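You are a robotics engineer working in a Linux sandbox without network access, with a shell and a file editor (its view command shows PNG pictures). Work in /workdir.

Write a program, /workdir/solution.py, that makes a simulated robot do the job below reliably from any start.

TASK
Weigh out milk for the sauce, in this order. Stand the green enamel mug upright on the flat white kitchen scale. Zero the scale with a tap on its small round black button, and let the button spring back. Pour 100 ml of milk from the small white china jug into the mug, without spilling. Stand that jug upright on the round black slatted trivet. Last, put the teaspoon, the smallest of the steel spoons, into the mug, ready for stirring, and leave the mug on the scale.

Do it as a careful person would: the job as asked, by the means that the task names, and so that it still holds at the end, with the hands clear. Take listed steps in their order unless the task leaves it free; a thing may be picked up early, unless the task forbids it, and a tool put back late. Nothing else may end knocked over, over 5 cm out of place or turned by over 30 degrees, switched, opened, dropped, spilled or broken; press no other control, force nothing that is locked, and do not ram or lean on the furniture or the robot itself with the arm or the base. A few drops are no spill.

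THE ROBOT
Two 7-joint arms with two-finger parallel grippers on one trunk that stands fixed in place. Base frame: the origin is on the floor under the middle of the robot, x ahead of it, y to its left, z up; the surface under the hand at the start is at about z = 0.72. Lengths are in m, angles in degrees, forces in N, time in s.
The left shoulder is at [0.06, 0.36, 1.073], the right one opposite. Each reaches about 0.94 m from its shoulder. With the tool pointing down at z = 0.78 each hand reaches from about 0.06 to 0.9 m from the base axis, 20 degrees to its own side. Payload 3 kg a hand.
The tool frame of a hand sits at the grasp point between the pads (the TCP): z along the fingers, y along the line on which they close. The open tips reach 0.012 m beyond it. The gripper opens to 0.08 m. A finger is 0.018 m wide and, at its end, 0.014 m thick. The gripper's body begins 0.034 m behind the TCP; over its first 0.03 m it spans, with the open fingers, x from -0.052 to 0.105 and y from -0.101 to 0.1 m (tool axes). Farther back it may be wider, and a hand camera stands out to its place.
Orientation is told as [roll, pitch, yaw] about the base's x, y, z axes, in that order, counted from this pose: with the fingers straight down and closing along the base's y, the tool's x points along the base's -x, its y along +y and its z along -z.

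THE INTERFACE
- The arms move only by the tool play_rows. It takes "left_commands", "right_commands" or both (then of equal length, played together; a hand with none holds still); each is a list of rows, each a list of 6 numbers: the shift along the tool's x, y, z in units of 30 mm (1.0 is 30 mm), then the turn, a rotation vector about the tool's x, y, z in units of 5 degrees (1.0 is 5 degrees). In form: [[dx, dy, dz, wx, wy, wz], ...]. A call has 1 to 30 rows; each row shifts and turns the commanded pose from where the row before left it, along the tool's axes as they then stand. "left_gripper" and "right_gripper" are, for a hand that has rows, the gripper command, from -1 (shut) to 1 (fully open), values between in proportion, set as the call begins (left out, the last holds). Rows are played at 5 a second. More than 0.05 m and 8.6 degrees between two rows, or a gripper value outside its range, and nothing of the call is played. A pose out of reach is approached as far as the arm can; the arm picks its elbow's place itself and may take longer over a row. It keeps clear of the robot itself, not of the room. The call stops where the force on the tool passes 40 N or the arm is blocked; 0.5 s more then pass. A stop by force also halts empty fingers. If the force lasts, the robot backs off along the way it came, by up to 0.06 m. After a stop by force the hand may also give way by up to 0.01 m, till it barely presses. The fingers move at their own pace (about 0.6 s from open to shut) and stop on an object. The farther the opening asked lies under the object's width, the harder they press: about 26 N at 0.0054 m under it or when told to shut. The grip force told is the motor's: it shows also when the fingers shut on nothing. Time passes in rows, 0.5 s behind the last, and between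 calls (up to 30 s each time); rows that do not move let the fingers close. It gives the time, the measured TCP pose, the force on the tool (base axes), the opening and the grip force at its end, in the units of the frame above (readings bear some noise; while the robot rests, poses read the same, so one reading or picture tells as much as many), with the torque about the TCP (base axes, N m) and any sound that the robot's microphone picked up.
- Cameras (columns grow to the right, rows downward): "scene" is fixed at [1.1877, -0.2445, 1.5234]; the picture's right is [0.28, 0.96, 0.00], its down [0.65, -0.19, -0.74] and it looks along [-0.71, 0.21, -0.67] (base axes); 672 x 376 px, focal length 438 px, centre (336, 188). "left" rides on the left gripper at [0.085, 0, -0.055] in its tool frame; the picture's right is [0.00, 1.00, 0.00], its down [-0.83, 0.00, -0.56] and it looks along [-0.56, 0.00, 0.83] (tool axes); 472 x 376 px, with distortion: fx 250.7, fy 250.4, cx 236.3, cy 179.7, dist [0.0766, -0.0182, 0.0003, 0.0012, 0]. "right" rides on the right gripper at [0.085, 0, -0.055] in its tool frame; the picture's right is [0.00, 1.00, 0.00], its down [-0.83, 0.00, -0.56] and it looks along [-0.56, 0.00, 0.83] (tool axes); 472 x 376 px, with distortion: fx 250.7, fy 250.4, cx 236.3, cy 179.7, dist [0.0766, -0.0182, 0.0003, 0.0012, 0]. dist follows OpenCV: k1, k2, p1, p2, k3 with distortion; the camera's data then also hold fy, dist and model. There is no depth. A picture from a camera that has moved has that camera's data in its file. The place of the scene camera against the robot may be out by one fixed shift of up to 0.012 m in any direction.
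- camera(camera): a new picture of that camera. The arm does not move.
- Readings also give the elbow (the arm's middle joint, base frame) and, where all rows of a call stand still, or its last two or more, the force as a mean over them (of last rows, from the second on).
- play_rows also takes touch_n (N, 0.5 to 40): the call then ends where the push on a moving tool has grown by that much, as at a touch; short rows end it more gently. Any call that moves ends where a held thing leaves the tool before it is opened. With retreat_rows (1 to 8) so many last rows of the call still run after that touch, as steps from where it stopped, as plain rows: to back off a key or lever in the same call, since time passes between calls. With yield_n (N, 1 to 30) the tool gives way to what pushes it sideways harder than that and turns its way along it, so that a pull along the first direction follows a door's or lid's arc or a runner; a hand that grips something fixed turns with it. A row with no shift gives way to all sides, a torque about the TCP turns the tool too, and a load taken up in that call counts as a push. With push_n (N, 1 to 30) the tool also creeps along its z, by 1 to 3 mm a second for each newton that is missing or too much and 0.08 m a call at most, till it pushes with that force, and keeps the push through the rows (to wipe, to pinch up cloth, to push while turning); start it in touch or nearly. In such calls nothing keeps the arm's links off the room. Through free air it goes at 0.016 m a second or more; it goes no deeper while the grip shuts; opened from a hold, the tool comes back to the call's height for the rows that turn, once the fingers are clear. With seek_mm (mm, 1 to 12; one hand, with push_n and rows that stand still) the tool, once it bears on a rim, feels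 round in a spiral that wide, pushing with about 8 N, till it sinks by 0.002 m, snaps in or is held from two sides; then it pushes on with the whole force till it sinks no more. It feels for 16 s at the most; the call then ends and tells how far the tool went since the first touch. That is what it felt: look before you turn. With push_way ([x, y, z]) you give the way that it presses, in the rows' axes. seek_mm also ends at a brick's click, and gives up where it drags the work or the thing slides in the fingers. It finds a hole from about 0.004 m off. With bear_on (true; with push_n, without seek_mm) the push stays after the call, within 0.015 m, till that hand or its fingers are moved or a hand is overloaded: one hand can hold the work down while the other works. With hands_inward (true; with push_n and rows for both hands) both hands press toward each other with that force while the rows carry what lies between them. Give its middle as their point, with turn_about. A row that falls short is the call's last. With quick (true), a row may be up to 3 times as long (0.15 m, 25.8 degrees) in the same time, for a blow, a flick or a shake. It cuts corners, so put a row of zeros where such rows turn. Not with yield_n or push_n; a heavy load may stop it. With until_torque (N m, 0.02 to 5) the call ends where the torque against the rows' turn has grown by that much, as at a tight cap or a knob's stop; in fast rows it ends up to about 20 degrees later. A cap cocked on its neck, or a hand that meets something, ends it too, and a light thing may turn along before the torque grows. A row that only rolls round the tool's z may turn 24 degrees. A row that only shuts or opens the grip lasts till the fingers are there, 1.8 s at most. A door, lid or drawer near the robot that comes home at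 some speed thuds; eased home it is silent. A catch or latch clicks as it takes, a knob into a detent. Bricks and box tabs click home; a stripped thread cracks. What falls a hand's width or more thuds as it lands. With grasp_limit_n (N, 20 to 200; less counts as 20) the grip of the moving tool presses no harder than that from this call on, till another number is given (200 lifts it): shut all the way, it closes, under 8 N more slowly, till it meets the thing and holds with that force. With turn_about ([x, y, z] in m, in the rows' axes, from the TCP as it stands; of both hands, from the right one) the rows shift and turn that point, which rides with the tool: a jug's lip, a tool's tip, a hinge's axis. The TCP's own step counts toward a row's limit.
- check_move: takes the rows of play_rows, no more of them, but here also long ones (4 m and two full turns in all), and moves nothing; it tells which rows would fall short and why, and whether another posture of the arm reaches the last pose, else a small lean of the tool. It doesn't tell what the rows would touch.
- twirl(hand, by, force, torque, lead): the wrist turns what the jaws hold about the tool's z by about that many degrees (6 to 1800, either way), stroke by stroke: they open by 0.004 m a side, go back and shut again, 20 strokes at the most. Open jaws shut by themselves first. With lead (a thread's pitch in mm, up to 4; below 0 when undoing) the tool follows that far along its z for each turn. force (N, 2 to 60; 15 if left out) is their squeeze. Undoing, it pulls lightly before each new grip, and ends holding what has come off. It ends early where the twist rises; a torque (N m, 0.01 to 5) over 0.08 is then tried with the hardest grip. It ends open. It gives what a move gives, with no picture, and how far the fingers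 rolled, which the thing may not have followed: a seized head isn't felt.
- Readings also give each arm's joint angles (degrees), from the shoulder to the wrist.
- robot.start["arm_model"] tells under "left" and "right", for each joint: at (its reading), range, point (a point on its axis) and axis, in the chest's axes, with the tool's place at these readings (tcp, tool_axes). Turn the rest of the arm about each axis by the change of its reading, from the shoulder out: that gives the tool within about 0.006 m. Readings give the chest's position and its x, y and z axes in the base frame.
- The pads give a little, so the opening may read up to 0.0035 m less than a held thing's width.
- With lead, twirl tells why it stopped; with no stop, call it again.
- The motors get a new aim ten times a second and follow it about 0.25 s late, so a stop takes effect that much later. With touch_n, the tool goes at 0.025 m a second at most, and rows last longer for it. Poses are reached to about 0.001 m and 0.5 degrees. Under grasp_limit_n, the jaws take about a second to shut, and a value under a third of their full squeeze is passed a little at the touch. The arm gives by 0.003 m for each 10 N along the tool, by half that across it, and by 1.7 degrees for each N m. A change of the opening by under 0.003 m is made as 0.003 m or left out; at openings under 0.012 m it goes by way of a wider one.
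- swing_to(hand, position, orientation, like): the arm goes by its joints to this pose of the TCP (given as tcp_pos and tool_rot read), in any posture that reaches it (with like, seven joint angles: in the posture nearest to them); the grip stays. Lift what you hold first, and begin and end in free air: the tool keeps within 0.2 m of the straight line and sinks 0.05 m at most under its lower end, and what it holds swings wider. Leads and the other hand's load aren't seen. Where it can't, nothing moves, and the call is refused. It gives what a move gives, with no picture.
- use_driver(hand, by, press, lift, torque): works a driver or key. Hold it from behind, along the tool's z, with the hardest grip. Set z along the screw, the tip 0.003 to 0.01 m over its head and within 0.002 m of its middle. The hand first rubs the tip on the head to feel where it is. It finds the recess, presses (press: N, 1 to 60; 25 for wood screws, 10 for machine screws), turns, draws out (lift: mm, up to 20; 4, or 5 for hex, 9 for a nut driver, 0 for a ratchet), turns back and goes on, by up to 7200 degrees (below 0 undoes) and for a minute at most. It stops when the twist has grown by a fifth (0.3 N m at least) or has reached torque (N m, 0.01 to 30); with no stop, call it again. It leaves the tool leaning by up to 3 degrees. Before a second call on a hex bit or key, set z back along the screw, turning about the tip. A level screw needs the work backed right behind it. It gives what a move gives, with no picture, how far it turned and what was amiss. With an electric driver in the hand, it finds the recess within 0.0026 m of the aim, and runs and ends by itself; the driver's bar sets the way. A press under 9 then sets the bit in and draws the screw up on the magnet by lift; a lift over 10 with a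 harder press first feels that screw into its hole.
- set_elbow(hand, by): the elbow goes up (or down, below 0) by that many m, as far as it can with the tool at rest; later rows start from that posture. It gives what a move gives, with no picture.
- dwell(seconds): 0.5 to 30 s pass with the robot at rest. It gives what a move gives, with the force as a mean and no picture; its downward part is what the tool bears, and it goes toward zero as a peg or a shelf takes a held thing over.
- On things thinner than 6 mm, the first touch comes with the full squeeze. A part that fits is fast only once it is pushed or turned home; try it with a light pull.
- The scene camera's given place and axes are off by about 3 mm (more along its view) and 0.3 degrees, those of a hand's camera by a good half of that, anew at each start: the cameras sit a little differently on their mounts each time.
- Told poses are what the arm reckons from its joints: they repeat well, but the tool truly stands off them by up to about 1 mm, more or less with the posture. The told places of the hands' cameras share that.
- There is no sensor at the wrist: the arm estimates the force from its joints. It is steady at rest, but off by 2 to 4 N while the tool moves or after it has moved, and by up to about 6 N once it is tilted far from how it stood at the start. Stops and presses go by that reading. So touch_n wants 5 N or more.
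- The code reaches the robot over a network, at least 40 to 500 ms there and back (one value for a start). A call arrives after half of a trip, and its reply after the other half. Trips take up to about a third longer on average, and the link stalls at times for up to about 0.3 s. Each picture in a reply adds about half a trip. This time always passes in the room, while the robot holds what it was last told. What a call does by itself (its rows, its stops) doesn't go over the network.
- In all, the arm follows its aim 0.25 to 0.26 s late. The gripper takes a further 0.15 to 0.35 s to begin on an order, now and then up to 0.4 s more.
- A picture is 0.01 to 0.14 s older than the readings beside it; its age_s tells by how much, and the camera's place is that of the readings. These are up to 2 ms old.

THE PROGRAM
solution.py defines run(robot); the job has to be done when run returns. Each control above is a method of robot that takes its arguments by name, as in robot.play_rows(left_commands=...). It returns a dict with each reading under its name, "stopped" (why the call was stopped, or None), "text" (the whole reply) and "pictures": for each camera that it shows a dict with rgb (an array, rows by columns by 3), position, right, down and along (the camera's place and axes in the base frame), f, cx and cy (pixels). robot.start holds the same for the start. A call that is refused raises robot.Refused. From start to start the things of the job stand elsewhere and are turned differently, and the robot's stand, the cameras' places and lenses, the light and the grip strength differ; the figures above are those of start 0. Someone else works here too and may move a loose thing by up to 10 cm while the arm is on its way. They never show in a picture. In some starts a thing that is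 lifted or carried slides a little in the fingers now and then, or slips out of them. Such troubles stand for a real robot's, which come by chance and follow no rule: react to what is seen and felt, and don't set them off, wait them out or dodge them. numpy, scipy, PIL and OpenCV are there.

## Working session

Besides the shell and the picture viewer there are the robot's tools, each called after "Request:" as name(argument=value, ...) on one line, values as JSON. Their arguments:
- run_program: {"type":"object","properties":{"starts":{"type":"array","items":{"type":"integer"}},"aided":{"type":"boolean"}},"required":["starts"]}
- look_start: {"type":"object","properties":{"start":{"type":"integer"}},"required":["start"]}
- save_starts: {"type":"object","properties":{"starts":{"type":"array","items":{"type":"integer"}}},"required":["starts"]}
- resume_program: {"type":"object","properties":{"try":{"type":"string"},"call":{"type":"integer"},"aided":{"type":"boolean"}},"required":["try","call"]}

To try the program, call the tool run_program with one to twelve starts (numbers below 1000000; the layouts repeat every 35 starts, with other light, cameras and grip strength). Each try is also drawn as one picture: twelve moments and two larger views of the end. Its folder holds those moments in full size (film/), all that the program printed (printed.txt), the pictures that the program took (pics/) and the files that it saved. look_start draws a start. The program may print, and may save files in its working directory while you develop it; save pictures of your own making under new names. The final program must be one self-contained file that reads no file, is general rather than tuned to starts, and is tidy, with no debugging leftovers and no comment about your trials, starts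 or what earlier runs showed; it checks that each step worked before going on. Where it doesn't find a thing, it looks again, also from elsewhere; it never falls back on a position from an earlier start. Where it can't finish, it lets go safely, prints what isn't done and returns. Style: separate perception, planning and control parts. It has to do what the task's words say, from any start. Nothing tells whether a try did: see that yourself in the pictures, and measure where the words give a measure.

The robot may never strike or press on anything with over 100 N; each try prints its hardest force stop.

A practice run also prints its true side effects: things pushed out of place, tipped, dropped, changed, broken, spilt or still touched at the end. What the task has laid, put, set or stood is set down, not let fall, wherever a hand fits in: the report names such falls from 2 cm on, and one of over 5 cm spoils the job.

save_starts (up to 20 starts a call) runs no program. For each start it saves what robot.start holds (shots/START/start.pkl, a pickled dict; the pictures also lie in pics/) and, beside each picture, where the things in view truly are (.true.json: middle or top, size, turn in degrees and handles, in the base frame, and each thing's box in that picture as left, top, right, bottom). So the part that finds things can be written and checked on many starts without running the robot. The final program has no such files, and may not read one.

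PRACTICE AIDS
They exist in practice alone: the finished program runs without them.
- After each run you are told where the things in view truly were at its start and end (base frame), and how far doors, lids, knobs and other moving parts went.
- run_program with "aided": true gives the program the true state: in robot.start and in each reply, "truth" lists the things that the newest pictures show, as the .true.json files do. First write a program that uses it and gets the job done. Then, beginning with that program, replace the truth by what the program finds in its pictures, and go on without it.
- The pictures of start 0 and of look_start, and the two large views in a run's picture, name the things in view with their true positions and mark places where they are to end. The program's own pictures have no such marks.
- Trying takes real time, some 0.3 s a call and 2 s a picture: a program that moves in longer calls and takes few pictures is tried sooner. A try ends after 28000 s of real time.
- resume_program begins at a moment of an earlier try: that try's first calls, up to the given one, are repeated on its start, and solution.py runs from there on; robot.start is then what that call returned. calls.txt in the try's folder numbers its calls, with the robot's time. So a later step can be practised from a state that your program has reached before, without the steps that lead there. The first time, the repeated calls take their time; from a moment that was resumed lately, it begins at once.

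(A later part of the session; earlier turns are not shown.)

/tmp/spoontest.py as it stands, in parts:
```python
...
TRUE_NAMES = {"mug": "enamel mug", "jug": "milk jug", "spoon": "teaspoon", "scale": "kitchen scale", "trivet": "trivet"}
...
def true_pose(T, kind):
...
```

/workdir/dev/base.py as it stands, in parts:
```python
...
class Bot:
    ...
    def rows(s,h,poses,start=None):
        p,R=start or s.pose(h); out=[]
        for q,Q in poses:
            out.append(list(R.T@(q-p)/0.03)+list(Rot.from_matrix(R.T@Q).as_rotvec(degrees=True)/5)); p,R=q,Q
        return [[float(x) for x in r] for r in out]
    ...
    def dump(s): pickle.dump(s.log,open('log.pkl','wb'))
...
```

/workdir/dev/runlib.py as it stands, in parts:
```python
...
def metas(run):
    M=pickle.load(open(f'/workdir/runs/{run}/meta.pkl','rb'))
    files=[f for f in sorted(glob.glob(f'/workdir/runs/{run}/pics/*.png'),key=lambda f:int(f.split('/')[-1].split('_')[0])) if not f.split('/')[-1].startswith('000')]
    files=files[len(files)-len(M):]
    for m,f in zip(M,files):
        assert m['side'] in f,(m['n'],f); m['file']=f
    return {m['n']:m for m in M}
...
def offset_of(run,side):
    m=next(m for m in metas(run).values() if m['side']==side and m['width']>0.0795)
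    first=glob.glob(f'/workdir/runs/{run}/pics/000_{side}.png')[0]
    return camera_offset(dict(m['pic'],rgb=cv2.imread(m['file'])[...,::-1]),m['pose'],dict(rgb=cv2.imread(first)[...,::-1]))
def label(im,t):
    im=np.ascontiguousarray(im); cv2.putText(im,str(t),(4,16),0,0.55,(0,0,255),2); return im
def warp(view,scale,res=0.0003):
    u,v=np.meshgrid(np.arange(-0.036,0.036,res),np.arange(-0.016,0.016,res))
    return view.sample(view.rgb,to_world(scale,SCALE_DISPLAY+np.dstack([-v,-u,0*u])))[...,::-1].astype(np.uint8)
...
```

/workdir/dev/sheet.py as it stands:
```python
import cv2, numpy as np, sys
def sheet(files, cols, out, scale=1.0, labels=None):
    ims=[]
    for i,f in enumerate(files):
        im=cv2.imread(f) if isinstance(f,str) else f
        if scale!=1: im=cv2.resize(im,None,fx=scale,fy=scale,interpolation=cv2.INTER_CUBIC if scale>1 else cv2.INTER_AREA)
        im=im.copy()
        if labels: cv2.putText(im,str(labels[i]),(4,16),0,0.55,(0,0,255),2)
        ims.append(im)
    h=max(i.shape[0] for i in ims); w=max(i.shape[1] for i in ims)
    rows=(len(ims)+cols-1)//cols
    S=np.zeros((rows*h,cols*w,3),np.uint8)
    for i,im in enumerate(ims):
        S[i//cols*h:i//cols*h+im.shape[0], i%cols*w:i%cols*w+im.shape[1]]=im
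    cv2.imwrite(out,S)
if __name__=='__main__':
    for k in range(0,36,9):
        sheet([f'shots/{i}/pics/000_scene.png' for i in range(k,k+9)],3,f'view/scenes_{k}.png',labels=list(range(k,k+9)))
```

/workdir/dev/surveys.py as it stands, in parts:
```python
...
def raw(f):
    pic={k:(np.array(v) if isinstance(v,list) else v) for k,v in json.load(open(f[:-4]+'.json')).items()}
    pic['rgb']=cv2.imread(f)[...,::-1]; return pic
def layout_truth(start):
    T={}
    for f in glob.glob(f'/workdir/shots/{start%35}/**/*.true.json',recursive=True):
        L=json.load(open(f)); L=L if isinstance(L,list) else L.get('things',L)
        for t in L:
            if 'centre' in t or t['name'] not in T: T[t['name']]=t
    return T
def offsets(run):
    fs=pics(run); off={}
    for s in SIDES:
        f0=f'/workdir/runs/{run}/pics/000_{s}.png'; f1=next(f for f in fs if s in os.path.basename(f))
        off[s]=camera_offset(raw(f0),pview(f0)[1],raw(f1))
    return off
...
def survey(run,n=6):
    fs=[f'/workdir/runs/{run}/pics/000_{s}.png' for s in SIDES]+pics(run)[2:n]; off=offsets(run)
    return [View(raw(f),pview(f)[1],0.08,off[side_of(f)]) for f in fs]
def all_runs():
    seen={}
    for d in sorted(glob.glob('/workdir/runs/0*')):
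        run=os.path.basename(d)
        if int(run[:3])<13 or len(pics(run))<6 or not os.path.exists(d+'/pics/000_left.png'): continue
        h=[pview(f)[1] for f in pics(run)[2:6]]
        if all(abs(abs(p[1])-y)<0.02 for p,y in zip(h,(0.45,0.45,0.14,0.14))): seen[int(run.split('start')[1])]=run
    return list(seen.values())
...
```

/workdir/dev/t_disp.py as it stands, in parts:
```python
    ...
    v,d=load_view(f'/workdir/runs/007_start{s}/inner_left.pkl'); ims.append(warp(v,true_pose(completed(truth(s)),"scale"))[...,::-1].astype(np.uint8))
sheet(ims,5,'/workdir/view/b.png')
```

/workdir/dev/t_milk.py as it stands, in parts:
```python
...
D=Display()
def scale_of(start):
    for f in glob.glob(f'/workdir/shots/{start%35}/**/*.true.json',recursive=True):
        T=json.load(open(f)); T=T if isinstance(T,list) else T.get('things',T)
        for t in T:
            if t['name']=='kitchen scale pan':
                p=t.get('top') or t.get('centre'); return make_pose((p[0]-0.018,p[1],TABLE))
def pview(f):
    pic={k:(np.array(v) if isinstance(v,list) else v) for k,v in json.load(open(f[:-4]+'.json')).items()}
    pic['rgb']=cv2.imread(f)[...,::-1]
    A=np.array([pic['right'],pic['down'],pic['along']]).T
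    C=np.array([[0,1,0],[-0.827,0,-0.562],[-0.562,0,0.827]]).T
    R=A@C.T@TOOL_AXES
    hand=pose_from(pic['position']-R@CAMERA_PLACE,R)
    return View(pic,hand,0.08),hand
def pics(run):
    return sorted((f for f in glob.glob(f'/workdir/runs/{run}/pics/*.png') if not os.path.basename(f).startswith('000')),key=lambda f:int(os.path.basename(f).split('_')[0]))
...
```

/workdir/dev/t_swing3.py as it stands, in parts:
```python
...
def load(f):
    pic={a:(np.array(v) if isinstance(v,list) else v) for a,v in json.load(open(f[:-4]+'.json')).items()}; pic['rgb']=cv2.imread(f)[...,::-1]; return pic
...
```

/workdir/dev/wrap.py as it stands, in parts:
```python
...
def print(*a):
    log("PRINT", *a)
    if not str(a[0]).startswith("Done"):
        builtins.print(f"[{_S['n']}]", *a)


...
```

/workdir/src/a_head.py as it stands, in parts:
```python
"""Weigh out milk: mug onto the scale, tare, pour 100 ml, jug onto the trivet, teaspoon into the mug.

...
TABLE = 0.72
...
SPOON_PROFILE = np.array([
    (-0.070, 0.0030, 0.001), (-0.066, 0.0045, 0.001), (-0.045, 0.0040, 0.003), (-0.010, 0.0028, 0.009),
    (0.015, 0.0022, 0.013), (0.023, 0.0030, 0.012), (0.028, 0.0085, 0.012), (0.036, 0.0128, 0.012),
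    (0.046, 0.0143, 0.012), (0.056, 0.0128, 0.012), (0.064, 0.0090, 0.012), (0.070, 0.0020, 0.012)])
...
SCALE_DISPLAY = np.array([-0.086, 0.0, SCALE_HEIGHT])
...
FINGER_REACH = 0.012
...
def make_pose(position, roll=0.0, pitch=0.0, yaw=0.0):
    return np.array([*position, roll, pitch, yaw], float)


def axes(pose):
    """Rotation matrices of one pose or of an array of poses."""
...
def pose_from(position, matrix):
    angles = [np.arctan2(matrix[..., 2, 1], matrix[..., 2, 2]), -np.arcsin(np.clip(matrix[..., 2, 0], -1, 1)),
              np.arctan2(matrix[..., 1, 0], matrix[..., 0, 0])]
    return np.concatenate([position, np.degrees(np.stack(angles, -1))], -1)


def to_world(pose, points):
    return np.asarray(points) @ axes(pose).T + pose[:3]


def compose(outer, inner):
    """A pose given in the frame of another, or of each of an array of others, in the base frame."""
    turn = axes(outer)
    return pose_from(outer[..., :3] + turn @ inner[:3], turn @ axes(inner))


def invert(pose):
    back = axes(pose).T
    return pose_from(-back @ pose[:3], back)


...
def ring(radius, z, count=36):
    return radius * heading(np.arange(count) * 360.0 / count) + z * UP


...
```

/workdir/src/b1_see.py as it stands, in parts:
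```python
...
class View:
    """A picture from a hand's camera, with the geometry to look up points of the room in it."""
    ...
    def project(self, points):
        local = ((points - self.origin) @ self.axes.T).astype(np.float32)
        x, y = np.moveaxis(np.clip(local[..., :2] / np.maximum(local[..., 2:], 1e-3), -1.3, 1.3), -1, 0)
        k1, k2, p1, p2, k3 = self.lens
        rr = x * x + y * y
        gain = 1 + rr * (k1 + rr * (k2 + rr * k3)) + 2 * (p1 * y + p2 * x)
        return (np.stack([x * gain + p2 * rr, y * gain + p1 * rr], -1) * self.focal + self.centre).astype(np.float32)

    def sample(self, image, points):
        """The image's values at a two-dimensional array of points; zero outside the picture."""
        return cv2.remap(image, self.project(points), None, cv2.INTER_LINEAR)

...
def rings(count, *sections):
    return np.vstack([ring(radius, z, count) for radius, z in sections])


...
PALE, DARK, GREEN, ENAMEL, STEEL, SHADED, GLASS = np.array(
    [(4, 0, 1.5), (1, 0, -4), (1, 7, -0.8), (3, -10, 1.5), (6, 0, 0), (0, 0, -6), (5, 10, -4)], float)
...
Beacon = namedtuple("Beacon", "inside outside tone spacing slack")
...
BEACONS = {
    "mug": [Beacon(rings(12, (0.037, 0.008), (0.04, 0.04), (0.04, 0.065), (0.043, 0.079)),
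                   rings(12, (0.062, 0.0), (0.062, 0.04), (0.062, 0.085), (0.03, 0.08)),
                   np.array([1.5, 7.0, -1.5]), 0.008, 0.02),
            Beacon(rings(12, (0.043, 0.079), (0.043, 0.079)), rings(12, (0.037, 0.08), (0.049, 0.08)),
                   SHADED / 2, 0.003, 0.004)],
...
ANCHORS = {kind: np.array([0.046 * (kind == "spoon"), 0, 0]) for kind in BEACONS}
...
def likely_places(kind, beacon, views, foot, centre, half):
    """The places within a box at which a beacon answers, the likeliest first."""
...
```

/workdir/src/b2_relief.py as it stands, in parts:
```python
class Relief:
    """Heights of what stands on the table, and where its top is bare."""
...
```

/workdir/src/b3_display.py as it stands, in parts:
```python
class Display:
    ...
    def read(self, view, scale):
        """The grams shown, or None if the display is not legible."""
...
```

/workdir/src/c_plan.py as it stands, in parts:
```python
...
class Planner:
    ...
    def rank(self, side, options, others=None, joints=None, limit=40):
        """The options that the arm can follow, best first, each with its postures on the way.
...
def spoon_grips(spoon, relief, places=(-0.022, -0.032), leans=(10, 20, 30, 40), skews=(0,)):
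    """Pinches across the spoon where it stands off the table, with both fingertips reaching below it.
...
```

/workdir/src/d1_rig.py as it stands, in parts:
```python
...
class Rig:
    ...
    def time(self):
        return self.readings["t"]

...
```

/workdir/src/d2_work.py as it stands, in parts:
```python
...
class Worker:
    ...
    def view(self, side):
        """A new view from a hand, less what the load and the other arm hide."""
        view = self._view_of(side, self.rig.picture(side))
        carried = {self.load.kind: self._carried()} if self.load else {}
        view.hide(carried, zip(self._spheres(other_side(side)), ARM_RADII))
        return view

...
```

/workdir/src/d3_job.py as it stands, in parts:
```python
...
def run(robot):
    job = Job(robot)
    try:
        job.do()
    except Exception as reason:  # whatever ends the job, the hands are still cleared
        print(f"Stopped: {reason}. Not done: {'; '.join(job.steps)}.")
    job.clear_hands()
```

```bash
cd /workdir/dev && cat > t_rank.py <<'EOF'
from surveys import *
R=json.load(open('/tmp/runs.json'))
B={(k,i):b for k in BEACONS for i,b in enumerate(BEACONS[k]) if (k,i)!=('mug',1)}
B['mug','enamel']=Beacon(ring(0.037,0.074,24),ring(0.051,0.08,24),np.array([3,0,1.5]),0.004,0.006)
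B['mug','enamel2']=Beacon(ring(0.038,0.076,24),ring(0.050,0.08,24),ENAMEL,0.004,0.006)
B['mug','near']=Beacon(rings(12,(0.037,0.008),(0.04,0.04),(0.04,0.065)),rings(12,(0.054,0.0),(0.054,0.04),(0.054,0.08)),np.array([1.5,7.0,-1.5]),0.008,0.02)
def one(run):
    V=survey(run); T=layout_truth(int(run.split('start')[1])); out={}
    for (k,i),b in B.items():
        if TRUE_NAMES[k] not in T: continue
        try: t=to_world(true_pose(T,k),ANCHORS[k])
        except Exception: continue
        P=likely_places(k,b,V,TABLE,(0.58,0),(0.42,0.66))
        hit=np.flatnonzero(np.hypot(*(P[:,:2]-t[:2]).T)<b.slack*1.5+0.002)
        out[k,i]=int(hit[0]) if len(hit) else 999
    return run,out
if __name__=='__main__':
    res=Pool(2).map(one,R)
    pickle.dump(res,open('/tmp/rank.pkl','wb'))
    for key in B:
        r=np.array([o[key] for _,o in res if key in o])
        print(key,len(r),'rank0',(r==0).sum(),'<4',(r<4).sum(),'<8',(r<8).sum(),'worst',[(n[9:],o[key]) for n,o in sorted(res,key=lambda p:-p[1].get(key,0))[:8]])
EOF
time OMP_NUM_THREADS=1 timeout 570 python t_rank.py
```

```text
('mug', 0) 118 rank0 95 <4 115 <8 118 worst [('83', 5), ('1028', 5), ('99', 4), ('156', 3), ('169', 3), ('1020', 3), ('98', 2), ('106', 2)]
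('jug', 0) 118 rank0 115 <4 118 <8 118 worst [('83', 1), ('1011', 1), ('1028', 1), ('37', 0), ('38', 0), ('40', 0), ('41', 0), ('43', 0)]
('spoon', 0) 118 rank0 117 <4 117 <8 118 worst [('161', 4), ('37', 0), ('38', 0), ('40', 0), ('41', 0), ('43', 0), ('50', 0), ('52', 0)]Traceback (most recent call last):
  File "/workdir/dev/t_rank.py", line 22, in <module>
    print(key,len(r),'rank0',(r==0).sum(),'<4',(r<4).sum(),'<8',(r<8).sum(),'worst',[(n[9:],o[key]) for n,o in sorted(res,key=lambda p:-p[1].get(key,0))[:8]])
                                                                                            ~^^^^^
KeyError: ('scale', 0)

real	6m8.217s
user	10m57.623s
sys	1m2.776s
```

```bash
cd /workdir/dev && cmp ../solution.py final_v3.py; python - <<'EOF'
import pickle, numpy as np
res=pickle.load(open('/tmp/rank.pkl','rb'))
keys=[]
for _,o in res: keys+=[k for k in o if k not in keys]
for key in keys:
    rr=[(n[9:],o[key]) for n,o in res if key in o]; r=np.array([x for _,x in rr])
    print(key,len(r),'rank0',(r==0).sum(),'<4',(r<4).sum(),'<8',(r<8).sum(),'worst',sorted(rr,key=lambda p:-p[1])[:7])
EOF
```

```text
('mug', 0) 118 rank0 95 <4 115 <8 118 worst [('83', 5), ('1028', 5), ('99', 4), ('156', 3), ('169', 3), ('1020', 3), ('98', 2)]
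('jug', 0) 118 rank0 115 <4 118 <8 118 worst [('83', 1), ('1011', 1), ('1028', 1), ('37', 0), ('38', 0), ('40', 0), ('41', 0)]
('spoon', 0) 118 rank0 117 <4 117 <8 118 worst [('161', 4), ('37', 0), ('38', 0), ('40', 0), ('41', 0), ('43', 0), ('50', 0)]
('scale', 0) 81 rank0 81 <4 81 <8 81 worst [('37', 0), ('40', 0), ('41', 0), ('50', 0), ('52', 0), ('58', 0), ('68', 0)]
('trivet', 0) 118 rank0 118 <4 118 <8 118 worst [('37', 0), ('38', 0), ('40', 0), ('41', 0), ('43', 0), ('50', 0), ('52', 0)]
('mug', 'enamel') 118 rank0 114 <4 118 <8 118 worst [('82', 1), ('104', 1), ('1027', 1), ('1033', 1), ('37', 0), ('38', 0), ('40', 0)]
('mug', 'enamel2') 118 rank0 118 <4 118 <8 118 worst [('37', 0), ('38', 0), ('40', 0), ('41', 0), ('43', 0), ('50', 0), ('52', 0)]
('mug', 'near') 118 rank0 86 <4 112 <8 116 worst [('1028', 10), ('99', 9), ('169', 5), ('83', 4), ('86', 4), ('1032', 4), ('52', 3)]
```

```bash
cd /workdir/dev && cp -r ../src src_before_E && python - <<'EOF'
from sub import sub
import glob
f=[p for p in glob.glob('/workdir/src/*.py') if 'BEACONS = {' in open(p).read()][0]; print(f)
EOF
cat sub.py lib.py | head -40; cat > spoonheld.py <<'EOF'
"""Pictures of a held spoon in dev runs: (name, view, hand, nominal hold, truth)."""
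from runlib import *
import os
def cases():
    if os.path.exists('/tmp/spoonheld.pkl'): return pickle.load(open('/tmp/spoonheld.pkl','rb'))
    out=[]
    for d in sorted(glob.glob('/workdir/runs/0*')):
        run=os.path.basename(d)
        if not os.path.exists(d+'/meta.pkl') or int(run[:3])<17: continue
        try: M=metas(run)
        except Exception: continue
        for n,m in M.items():
            L=m.get('load')
            if L and L[1]=='spoon' and L[0]==m['side'] and m['width']>0.001:
                try: off=offset_of(run,m['side'])
                except Exception: continue
                out.append(dict(name=f'{run[:3]}_{run[9:]}:{n}',pic=m['pic'],file=m['file'],hand=m['pose'],width=m['width'],off=off,hold=L[2][2],truth=m['truth'].get('teaspoon')))
    pickle.dump(out,open('/tmp/spoonheld.pkl','wb')); return out
def cview(c): return View(dict(c['pic'],rgb=cv2.imread(c['file'])[...,::-1]),c['hand'],c['width'],c['off'])
def crop(c,v,poses,text):
    im=np.ascontiguousarray(v.rgb[...,::-1].astype(np.uint8))
    for pose,col in zip(poses,((0,0,255),(0,255,0))):
        for p in v.project(to_world(pose,np.vstack([SPOON_PROFILE*[1,s,1] for s in (-1,1)]))): cv2.circle(im,tuple(p.round().astype(int)),1,col,-1)
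    im=np.ascontiguousarray(im[:,176:296]); cv2.putText(im,text,(2,370),0,0.36,(0,0,255),1); return im
if __name__=='__main__':
    C=cases(); print(len(C),sum(c['truth'] is not None for c in C)); print([c['truth'] for c in C if c['truth']][-1])
    C=C[-48:]
    sheet([crop(c,cview(c),[compose(c['hand'],invert(c['hold']))],c['name']) for c in C],16,'/workdir/view/b.png')
EOF
OMP_NUM_THREADS=1 python spoonheld.py
```

```text
/workdir/src/b1_see.py
def sub(f, *pairs):
    s=open(f).read()
    for a,b in pairs:
        assert s.count(a)==1,(f,a,s.count(a))
        s=s.replace(a,b)
    open(f,'w').write(s)
"""Load the program's parts into one namespace, plus helpers that use the truth."""
import glob, sys, numpy as np
sys.path.insert(0,'/workdir/dev')
def load(parts='abcd'):
    ns={'__name__':'prog'}
    for f in sorted(glob.glob('/workdir/src/*.py')):
        if f.split('/')[-1][0] in parts: exec(compile(open(f).read(),f,'exec'),ns)
    exec(compile(open('/workdir/dev/truthlib.py').read(),'truthlib','exec'),ns)
    return ns
251 251
{'name': 'teaspoon', 'centre': [0.62, 0.183, 0.9], 'size': [0.14, 0.029, 0.014], 'yaw': 46.0, 'tilt': 70, 'foot_top_z': [0.831, 0.969], 'handles': [[0.615, 0.178, 0.918]]}Traceback (most recent call last):
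  File "/workdir/dev/spoonheld.py", line 28, in <module>
    sheet([crop(c,cview(c),[compose(c['hand'],invert(c['hold']))],c['name']) for c in C],16,'/workdir/view/b.png')
                                              ~~~~~~^^^^^^^^^^^
  File "/workdir/src/a_head.py", line 95, in invert
    back = axes(pose).T
           ~~~~^^^^^^
  File "/workdir/src/a_head.py", line 70, in axes
    angles = np.radians(np.asarray(pose)[..., 3:])
                        ~~~~~~~~~~~~~~~~^^^^^^^^^
IndexError: too many indices for array: array is 0-dimensional, but 1 were indexed
```

View /workdir/view/b.png

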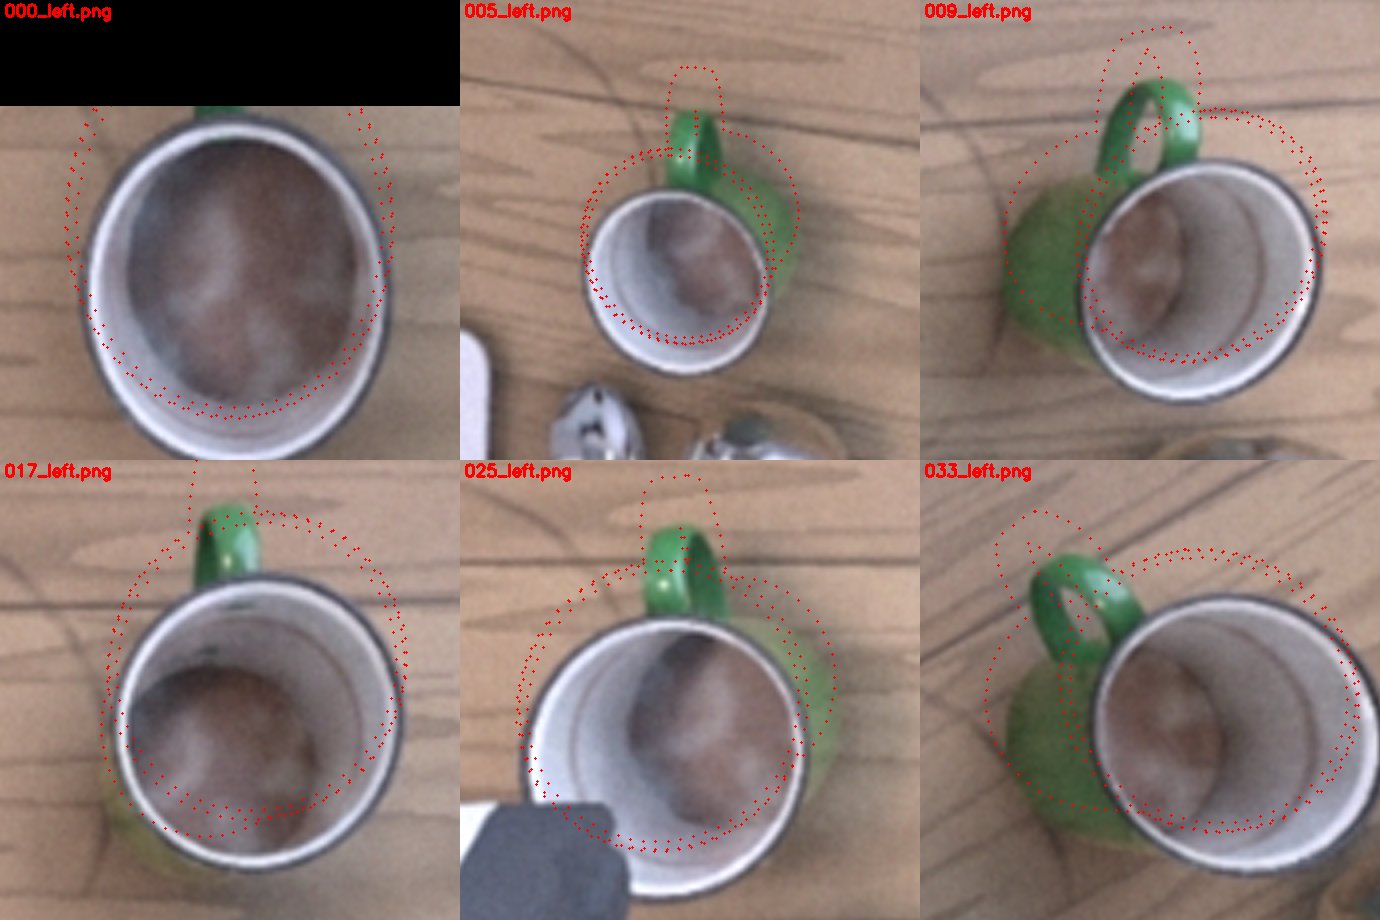

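```bash
cd /workdir/dev && sed -i 's/hold=L\[2\]\[2\]/hold=L[2][2] if np.ndim(L[2][2]) else L[2][1]/' spoonheld.py && rm /tmp/spoonheld.pkl && OMP_NUM_THREADS=1 python spoonheld.py && python - <<'EOF'
from spoonheld import *
for c in cases():
    t=c['truth']; nom=compose(c['hand'],invert(c['hold']))
    d=np.array(t['centre'])-to_world(nom,[0,0,0.007])
    if np.linalg.norm(d)>0.005 or abs(t['tilt']-abs(nom[4]))>7: print(c['name'],c['hold'].round(3)[[0,3,4,5]],'slope',nom[4].round(),'true',t['tilt'],(d*1000).round())
EOF
```

```text
251 251
{'name': 'teaspoon', 'centre': [0.62, 0.183, 0.9], 'size': [0.14, 0.029, 0.014], 'yaw': 46.0, 'tilt': 70, 'foot_top_z': [0.831, 0.969], 'handles': [[0.615, 0.178, 0.918]]}
017_82:196 [-0.006  0.    20.     0.   ] slope -0.0 true 13 [ 2. -0.  1.]
017_82:198 [-0.006  0.    20.     0.   ] slope -0.0 true 13 [ 2. -0.  0.]
017_82:201 [-0.006  0.    20.     0.   ] slope -0.0 true 24 [ 2. -0.  0.]
017_82:218 [ -0.05   0.    30.   180.  ] slope 0.0 true 18 [0. 1. 0.]
017_82:220 [ -0.05   0.    30.   180.  ] slope 0.0 true 18 [1. 0. 0.]
017_82:245 [ -0.048   0.     20.    180.   ] slope 0.0 true 87 [ 0. -1.  2.]
017_82:247 [ -0.048   0.     20.    180.   ] slope 0.0 true 87 [-1. -1.  2.]
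017_82:250 [ -0.048   0.     20.    180.   ] slope 56.0 true 95 [-0. -2.  1.]
017_82:252 [ -0.048   0.     20.    180.   ] slope 56.0 true 94 [-0. -2.  1.]
017_82:253 [ -0.048   0.     20.    180.   ] slope 56.0 true 94 [-0. -2.  1.]
017_88:224 [ -0.048   0.     20.    180.   ] slope 0.0 true 14 [-2.  2. -1.]
017_88:226 [ -0.048   0.     20.    180.   ] slope 0.0 true 14 [-2.  1. -0.]
017_88:276 [ -0.048   0.     20.    180.   ] slope -0.0 true 94 [  1.  -4. -12.]
017_88:278 [ -0.048   0.     20.    180.   ] slope -0.0 true 94 [ -0.  -4. -14.]
024_91:201 [-0.004  0.    30.     0.   ] slope 0.0 true 8 [-0.  1.  0.]
024_91:203 [-0.004  0.    30.     0.   ] slope 0.0 true 8 [-0.  0.  0.]
024_91:206 [-0.004  0.    30.     0.   ] slope -0.0 true 8 [ 1. -0.  1.]
024_99:222 [ 0.018  0.    30.     0.   ] slope 0.0 true 8 [ 1.  1. -1.]
024_99:224 [ 0.018  0.    30.     0.   ] slope 0.0 true 8 [ 1.  0. -0.]
025_72:105 [ 0.018  0.    30.     0.   ] slope 0.0 true 16 [-1.  1. -0.]
025_72:107 [ 0.018  0.    30.     0.   ] slope 0.0 true 16 [-2.  1.  0.]
025_72:109 [ 0.018  0.    30.     0.   ] slope 0.0 true 15 [-2. -0.  1.]
025_72:112 [ 0.018  0.    30.     0.   ] slope 0.0 true 15 [-2. -0.  1.]
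025_72:114 [ 0.018  0.    30.     0.   ] slope 0.0 true 15 [-1. -0.  1.]
025_72:116 [ 0.018  0.    30.     0.   ] slope -0.0 true 15 [-2.  1.  0.]
025_72:118 [ 0.018  0.    30.     0.   ] slope 0.0 true 14 [-3.  0.  0.]
025_72:139 [ -0.024  -8.     10.    180.   ] slope 0.0 true 11 [-1. -2. -0.]
025_72:141 [ -0.024  -8.     10.    180.   ] slope 0.0 true 11 [-1. -2. -0.]
025_73:229 [  0.012  15.      0.    180.   ] slope -0.0 true 20 [-1. -1.  9.]
025_73:231 [  0.012  15.      0.    180.   ] slope -0.0 true 21 [ 0. -0.  9.]
025_73:233 [  0.012  15.      0.    180.   ] slope 0.0 true 24 [1. 1. 8.]
025_73:235 [  0.012  15.      0.    180.   ] slope 0.0 true 25 [1. 1. 9.]
025_90:129 [ -0.024   0.     10.    180.   ] slope 0.0 true 9 [-1.  0.  4.]
030_167:219 [ -0.028   0.     30.    180.   ] slope 68.0 true 78 [ 5. -2. -2.]
030_179:252 [ -0.03   0.    40.   180.  ] slope 68.0 true 70 [1. 3. 4.]
040_142:208 [ -0.028   8.     30.    180.   ] slope 68.0 true 94 [ 1.  2. -1.]
```

View /workdir/view/b.png

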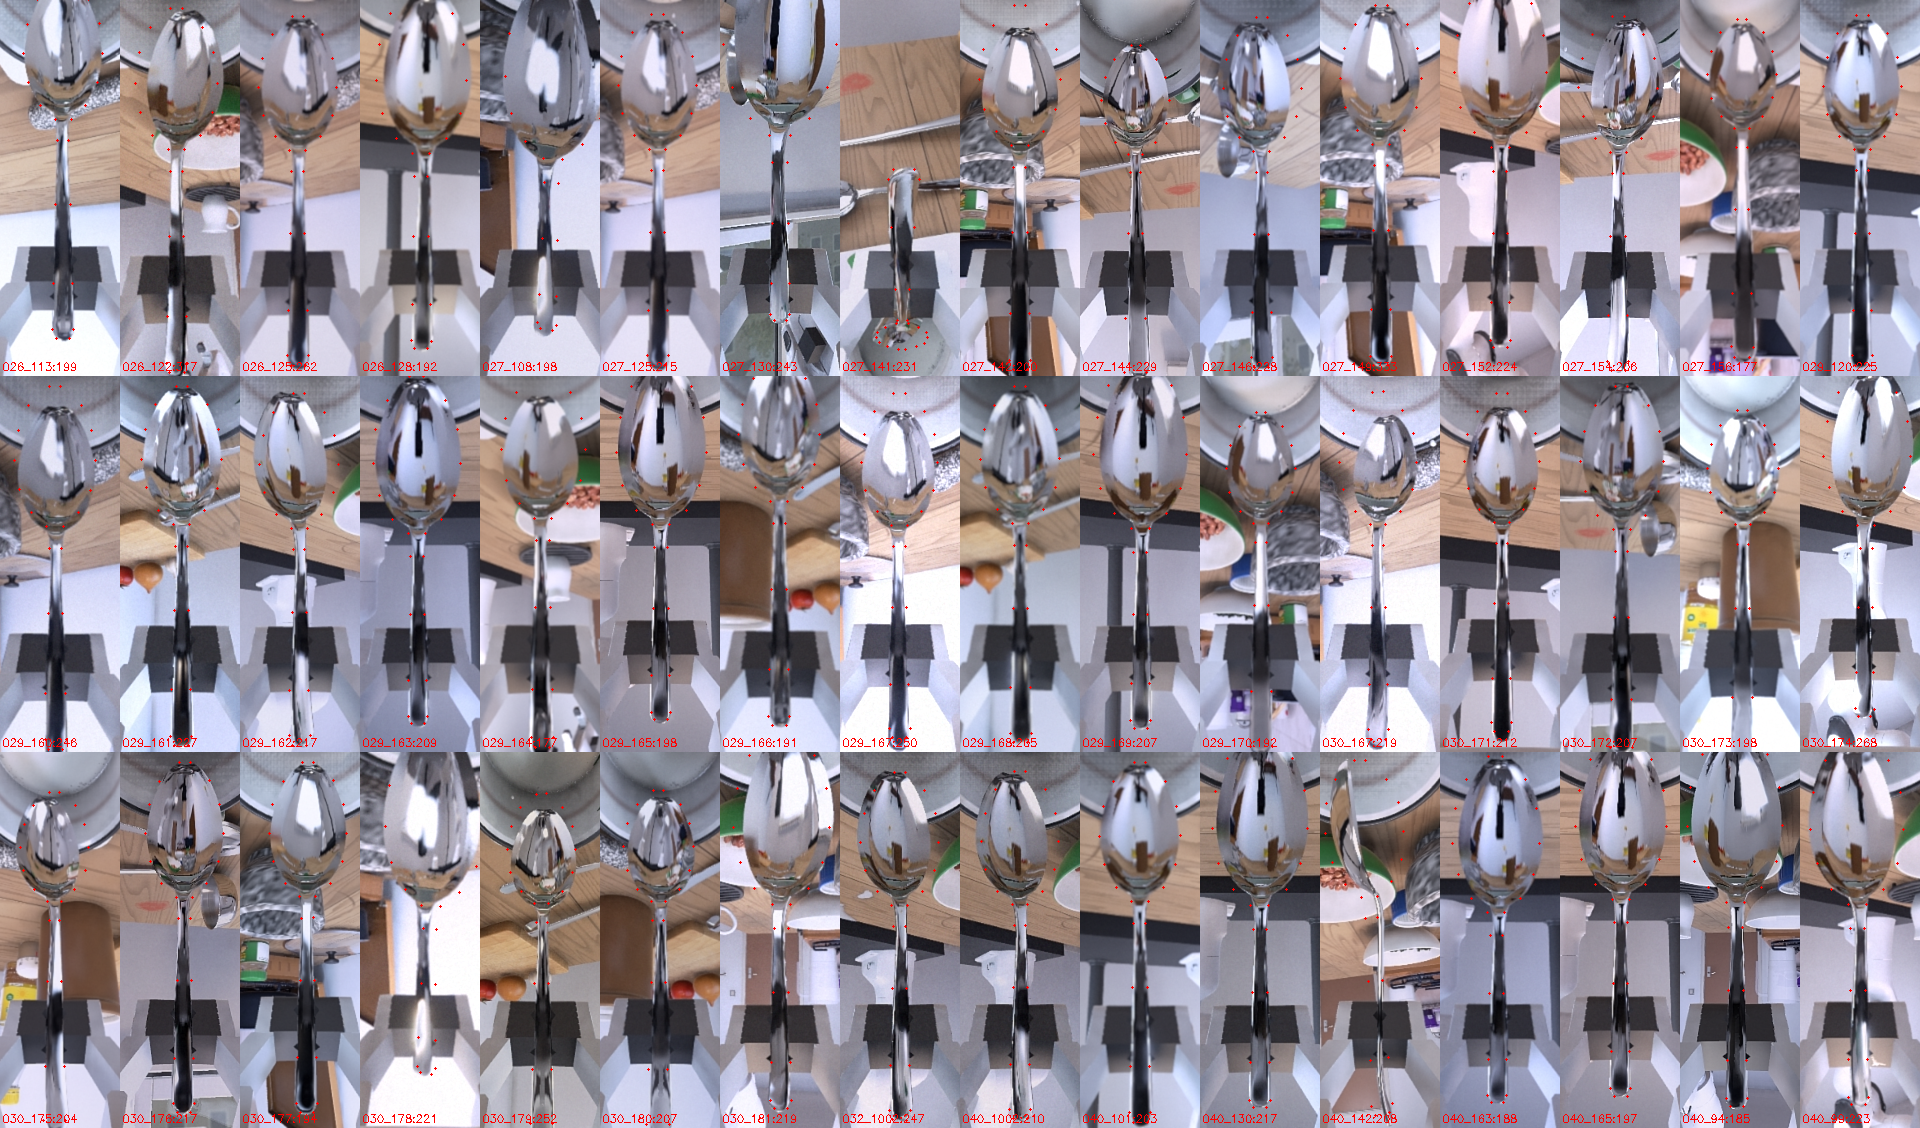

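```bash
cd /workdir/dev && ls src_onscale; cat t_onscale.py | head -30; cat > t_grain.py <<'EOF'
from spoonheld import *
import surveys, time
def grain(view):
    light=view.tones[...,2]
    gx,gy=(cv2.Sobel(view.tones[...,:3],-1,*d)/8 for d in ((1,0),(0,1)))
    xx,yy,xy=(cv2.GaussianBlur(a.sum(2),(0,0),SIG) for a in (gx*gx,gy*gy,gx*gy))
    return np.dstack([xx-yy,2*xy])/(xx+yy+EPS)[...,None]*view.tones[...,3:]
SIG,EPS=1.5,0.02**2
def edges():
    x=np.r_[np.arange(-0.068,0.02,0.008),np.arange(0.022,0.0701,0.002)]
    side=np.c_[x,np.interp(x,SPOON_PROFILE[:,0],SPOON_PROFILE[:,1]),np.interp(x,SPOON_PROFILE[:,0],SPOON_PROFILE[:,2])]
    return np.vstack([side,side[::-1]*[1,-1,1]])
E=edges()
def scores(view,G,poses):
    P=E@axes(poses).transpose(0,2,1)+poses[:,None,:3]
    px=view.project(P); t=np.roll(px,-1,1)-np.roll(px,1,1); a=2*np.arctan2(t[...,0],-t[...,1])
    g=cv2.remap(G,px,None,cv2.INTER_LINEAR); seen=view.sample(view.tones,P)[...,3]
    return (g[...,0]*np.cos(a)+g[...,1]*np.sin(a)).sum(1)/np.maximum(seen.sum(1),0.65*len(E))
def fit_sp(view,hand,hold):
    G=grain(view); nom=compose(hand,invert(hold))
    pinch=np.array([hold[0]+FINGER_REACH*0.8*np.sin(np.radians(abs(hold[4]))),0,0.006])
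    S=np.array(list(product(np.arange(-0.014,0.0141,0.002),(-0.001,0,0.001),(0,),(0,),np.arange(-20,71,1.5),(-2,-1,0,1,2))))
    local=S.copy(); local[:,:3]+=pinch-axes(S)@pinch
    poses=pose_from(to_world(nom,local[:,:3]),axes(nom)@axes(local))
    s=scores(view,G,poses); small=(abs(S[:,4])<8)&(abs(S[:,0])<0.005)
    return s.max(),S[s.argmax()],poses[s.argmax()],s[small].max(),s[abs(S[:,4]-S[s.argmax(),4])>15].max()
def all_cases():
    C=cases()
    run='045_start1032'; f=f'/workdir/runs/{run}/pics/233_left.png'
    g=[g for g in spoon_grips(make_pose((0.3,0,TABLE)),Relief(np.full(Relief.SHAPE,TABLE),np.zeros(Relief.SHAPE,bool))) if abs(g.hold[4]-30)<1 and abs(g.hold[3])<1 and abs(g.hold[5])>170][0]
    return C+[dict(name='1032',pic=surveys.raw(f),file=f,hand=surveys.pview(f)[1],width=0.006,off=surveys.offsets(run)['left'],hold=g.hold,truth=None)]
if __name__=='__main__':
    ims=[]; rows=[]; t0=time.time()
    for c in all_cases():
        nom=compose(c['hand'],invert(c['hold']))
        if nom[4]<30: continue
        v=cview(c); s,S,pose,small,other=fit_sp(v,c['hand'],c['hold'])
        rows.append((s,small,other,S[4]))
        if s-small>0.03 or s<0.45:
            print(c['name'],c['hold'][[3,4,5]].round(),f'{s:.2f} small {small:.2f} other {other:.2f}',S[[0,4]],'true',c['truth'] and c['truth']['tilt']-nom[4].round())
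            ims.append(crop(c,v,[nom,pose],c['name']))
    R=np.array(rows); print(len(R),np.percentile(R,[0,5,50,95,100],axis=0).round(2),(time.time()-t0)/len(R))
    sheet(ims[-16:],16,'/workdir/view/b.png')
EOF
OMP_NUM_THREADS=1 python t_grain.py
```

```text
a_head.py
b1_see.py
b2_relief.py
b3_display.py
b4_scene.py
c_plan.py
d1_rig.py
d2_work.py
d3_job.py
from runlib import *
import time
ims=[]
for r in (73,78,79,83,97):
    run=f'025_start{r}'; M=metas(run)
    for n,m in M.items():
        t=m['truth'].get('teaspoon')
        if not t or m['load'] or 'scale' not in m['things'] or t['tilt']>30: continue
        c=np.array(t['centre']); sc=m['things']['scale']
        if flat_distance(c,sc)>0.2 or flat_distance(m['pose'],c)>0.16: continue
        v=rview(run,m); b=v.without_scale(sc); out=[]
        for w in (v,b):
            s=best_of(search('spoon',[w],f,centre=c[:2]+0.03,half=(0.16,0.16),count=4) for f in (TABLE,TABLE+0.018))
            s2=refit('spoon',w,settled(s.pose,sc))
            out.append(f"{s.score:.2f} {s2.score:.2f} d={flat_distance(s2.pose,c)*1000:.0f} a={wrap(s2.pose[5]-t['yaw']):.0f} z={s2.pose[2]:.3f}")
        print(r,n,c[2],*out,sep=' | ')
        im=np.clip((b.tones[...,0]-b.wood_tones[0])*400+60,0,255).astype(np.uint8); b2=copy(b); b2.rgb=np.dstack([im]*3).astype(np.float32)
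        ims.append(label(drawn(b2,[('spoon',s2.pose)],1),f'{r} {n}'))
sheet(ims[::2][:12],4,'/workdir/view/a.png')
017_70:216 [  0.  20. 180.] 0.61 small 0.54 other 0.53 [ 0.008 19.   ] true 0.0
017_70:218 [  0.  20. 180.] 0.63 small 0.56 other 0.56 [ 0.014 25.   ] true 0.0
017_70:219 [  0.  20. 180.] 0.63 small 0.55 other 0.55 [ 0.014 25.   ] true 0.0
017_71:185 [  0. -10.   0.] 0.41 small 0.38 other 0.38 [ 0.014 52.   ] true 0.0
017_71:187 [  0. -10.   0.] 0.41 small 0.39 other 0.39 [ 0.014 52.   ] true 0.0
017_71:188 [  0. -10.   0.] 0.41 small 0.39 other 0.39 [ 0.014 52.   ] true 0.0
017_74:202 [  0.  30. 180.] 0.64 small 0.59 other 0.50 [ 0.012 17.5  ] true 4.0
017_74:204 [  0.  30. 180.] 0.66 small 0.61 other 0.53 [ 0.012 17.5  ] true 4.0
017_79:179 [  0.  20. 180.] 0.61 small 0.55 other 0.53 [ 0.01 19.  ] true 2.0
017_79:181 [  0.  20. 180.] 0.62 small 0.56 other 0.56 [ 0.014 23.5  ] true 2.0
017_79:182 [  0.  20. 180.] 0.61 small 0.56 other 0.56 [ 0.014 23.5  ] true 2.0
017_82:250 [  0.  20. 180.] 0.34 small 0.33 other 0.30 [-0.006  1.   ] true 39.0
017_82:252 [  0.  20. 180.] 0.36 small 0.35 other 0.30 [0.004 8.5  ] true 38.0
017_82:253 [  0.  20. 180.] 0.36 small 0.36 other 0.30 [0.004 8.5  ] true 38.0
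017_83:251 [  0.  20. 180.] 0.64 small 0.59 other 0.59 [ 0.01 20.5 ] true 0.0
017_83:253 [  0.  20. 180.] 0.64 small 0.53 other 0.52 [ 0.01 20.5 ] true 0.0
017_83:254 [  0.  20. 180.] 0.64 small 0.55 other 0.55 [ 0.01 20.5 ] true 0.0
017_84:176 [  0. -10.   0.] 0.40 small 0.38 other 0.38 [ 0.014 52.   ] true 0.0
017_84:178 [  0. -10.   0.] 0.41 small 0.41 other 0.40 [ 0.004 -2.   ] true 0.0
017_84:179 [  0. -10.   0.] 0.40 small 0.39 other 0.39 [ 0.014 52.   ] true 0.0
017_86:201 [  0.  20. 180.] 0.69 small 0.60 other 0.55 [ 0.006 16.   ] true 0.0
017_86:203 [  0.  20. 180.] 0.71 small 0.63 other 0.59 [ 0.006 16.   ] true 0.0
017_86:204 [  0.  20. 180.] 0.71 small 0.61 other 0.57 [ 0.006 17.5  ] true 0.0
024_92:188 [  0.  20. 180.] 0.65 small 0.60 other 0.53 [ 0.002 16.   ] true 0.0
024_92:189 [  0.  20. 180.] 0.65 small 0.60 other 0.53 [ 0.002 16.   ] true 0.0
026_110:199 [  0.  40. 180.] 0.41 small 0.37 other 0.36 [ 0.004 17.5  ] true 2.0
027_141:231 [  0. -10.   0.] 0.25 small 0.24 other 0.21 [-0.012  4.   ] true 2.0
027_146:228 [  0.  30. 180.] 0.56 small 0.53 other 0.48 [ 0.002 13.   ] true 3.0
027_154:206 [  0.  30. 180.] 0.46 small 0.40 other 0.39 [ 0.006 13.   ] true 2.0
029_162:217 [  0.  30. 180.] 0.56 small 0.51 other 0.46 [ 0.004 17.5  ] true 3.0
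030_167:219 [  0.  30. 180.] 0.48 small 0.40 other 0.34 [ 0.002 19.   ] true 10.0
030_181:219 [  0.  20. 180.] 0.58 small 0.55 other 0.46 [ 0.004 16.   ] true 2.0
032_1002:247 [  0.  30. 180.] 0.58 small 0.55 other 0.43 [ 0.004 14.5  ] true 3.0
040_1002:210 [  0.  30. 180.] 0.53 small 0.50 other 0.41 [ 0.002 16.   ] true 3.0
040_142:208 [  8.  30. 180.] 0.40 small 0.37 other 0.34 [  0.002 -14.   ] true 26.0
1032 [  0.  30. 180.] 0.67 small 0.17 other 0.35 [ 0.008 52.   ] true None
126 [[  0.25   0.17   0.21 -14.  ]
 [  0.4    0.37   0.35   1.  ]
 [  0.61   0.6    0.48   4.  ]
 [  0.72   0.72   0.57  25.  ]
 [  0.76   0.76   0.67  52.  ]] 0.14482440078069295
```

```bash
cd /workdir/dev && cat x_resume.py; cat > /tmp/v.py <<'EOF'
import sys; sys.path.insert(0,'/workdir/dev')
from t_milk import *
run='045_start1052'; sc=scale_of(1052); ims=[]; big=[]
for f in pics(run):
    pos=np.array(json.load(open(f[:-4]+'.json'))['position'])
    n=int(os.path.basename(f).split('_')[0])
    if np.linalg.norm(pos-to_world(sc,SCALE_DISPLAY))>0.36 or n<100: continue
    v,h=pview(f); g=D.read(v,sc)
    if g is not None and 30<g<104:
        ims.append(label(cv2.copyMakeBorder(warp(v,sc),20,0,0,4,0),f'{n} {os.path.basename(f)[4]} {g}'))
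sheet(ims[:24],6,'/workdir/view/b.png')
EOF
OMP_NUM_THREADS=1 python /tmp/v.py
```

```text
# ---- resume in the middle of a try: only the spoon is left to do
class _Proxy:
    def __init__(self, robot):
        self._r = robot
        self.start = dict(robot.start, arm_model={'left': {'at': [2.68, -31.32, 1.16, 149.35, 0.69, 61.95, 3.35], 'range': [[-164.0, 164.0], [-99.0, 99.0], [-164.0, 164.0], [6.0, 174.0], [-164.0, 164.0], [-33.0, 179.0], [-209.0, 119.0]], 'point': [[0.06, 0.36, 0.0], [0.06, 0.36, 0.0], [-0.1041, 0.3677, 0.27], [-0.0338, 0.3627, 0.3128], [0.3432, 0.3396, 0.2051], [0.3432, 0.3396, 0.2051], [0.4311, 0.3345, 0.0981]], 'axis': [[0.0, 0.0, -1.0], [0.0468, 0.9989, 0.0], [0.5192, -0.0243, -0.8543], [0.0641, 0.9979, 0.0106], [-0.8811, 0.0516, 0.4701], [0.0585, 0.9983, 0.0], [-0.0001, 0.0, 1.0]], 'slides': [False, False, False, False, False, False, False], 'tcp': [0.4311, 0.3345, -0.0019], 'tool_axes': [[-1.0, 0.0001, -0.0001], [0.0001, 1.0, 0.0], [0.0001, 0.0, -1.0]]}, 'right': {'at': [17.77, 0.87, 7.65, 108.97, -0.12, 70.15, 25.47], 'range': [[-164.0, 164.0], [-99.0, 99.0], [-164.0, 164.0], [6.0, 174.0], [-164.0, 164.0], [-33.0, 179.0], [-209.0, 119.0]], 'point': [[0.06, -0.36, 0.0], [0.06, -0.36, 0.0], [0.0646, -0.3585, 0.316], [0.1391, -0.3231, 0.3147], [0.4906, -0.156, 0.2621], [0.4906, -0.156, 0.2621], [0.5701, -0.1182, 0.1551]], 'axis': [[0.0, 0.0, 1.0], [-0.3051, 0.9523, 0.0], [0.0144, 0.0046, 0.9999], [-0.4292, 0.9032, 0.002], [0.8494, 0.4043, -0.3392], [-0.4298, 0.9029, 0.0001], [0.0003, 0.0002, -1.0]], 'slides': [False, False, False, False, False, False, False], 'tcp': [0.5701, -0.1181, 0.0551], 'tool_axes': [[-1.0, 0.0003, -0.0003], [0.0003, 1.0, 0.0002], [0.0003, 0.0002, -1.0]]}})
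        self.start["pictures"] = {s: robot.camera(camera=s)["pictures"][s] for s in SIDES}
    def __getattr__(self, name):
        return getattr(self._r, name)
_runr = run
_initr = Job.__init__
def _initr2(self, robot):
    _initr(self, robot)
    for k in list(self.steps)[:4]:
        del self.steps[k]
    self.milk = 103
Job.__init__ = _initr2
def run(robot):
    _runr(_Proxy(robot))
```

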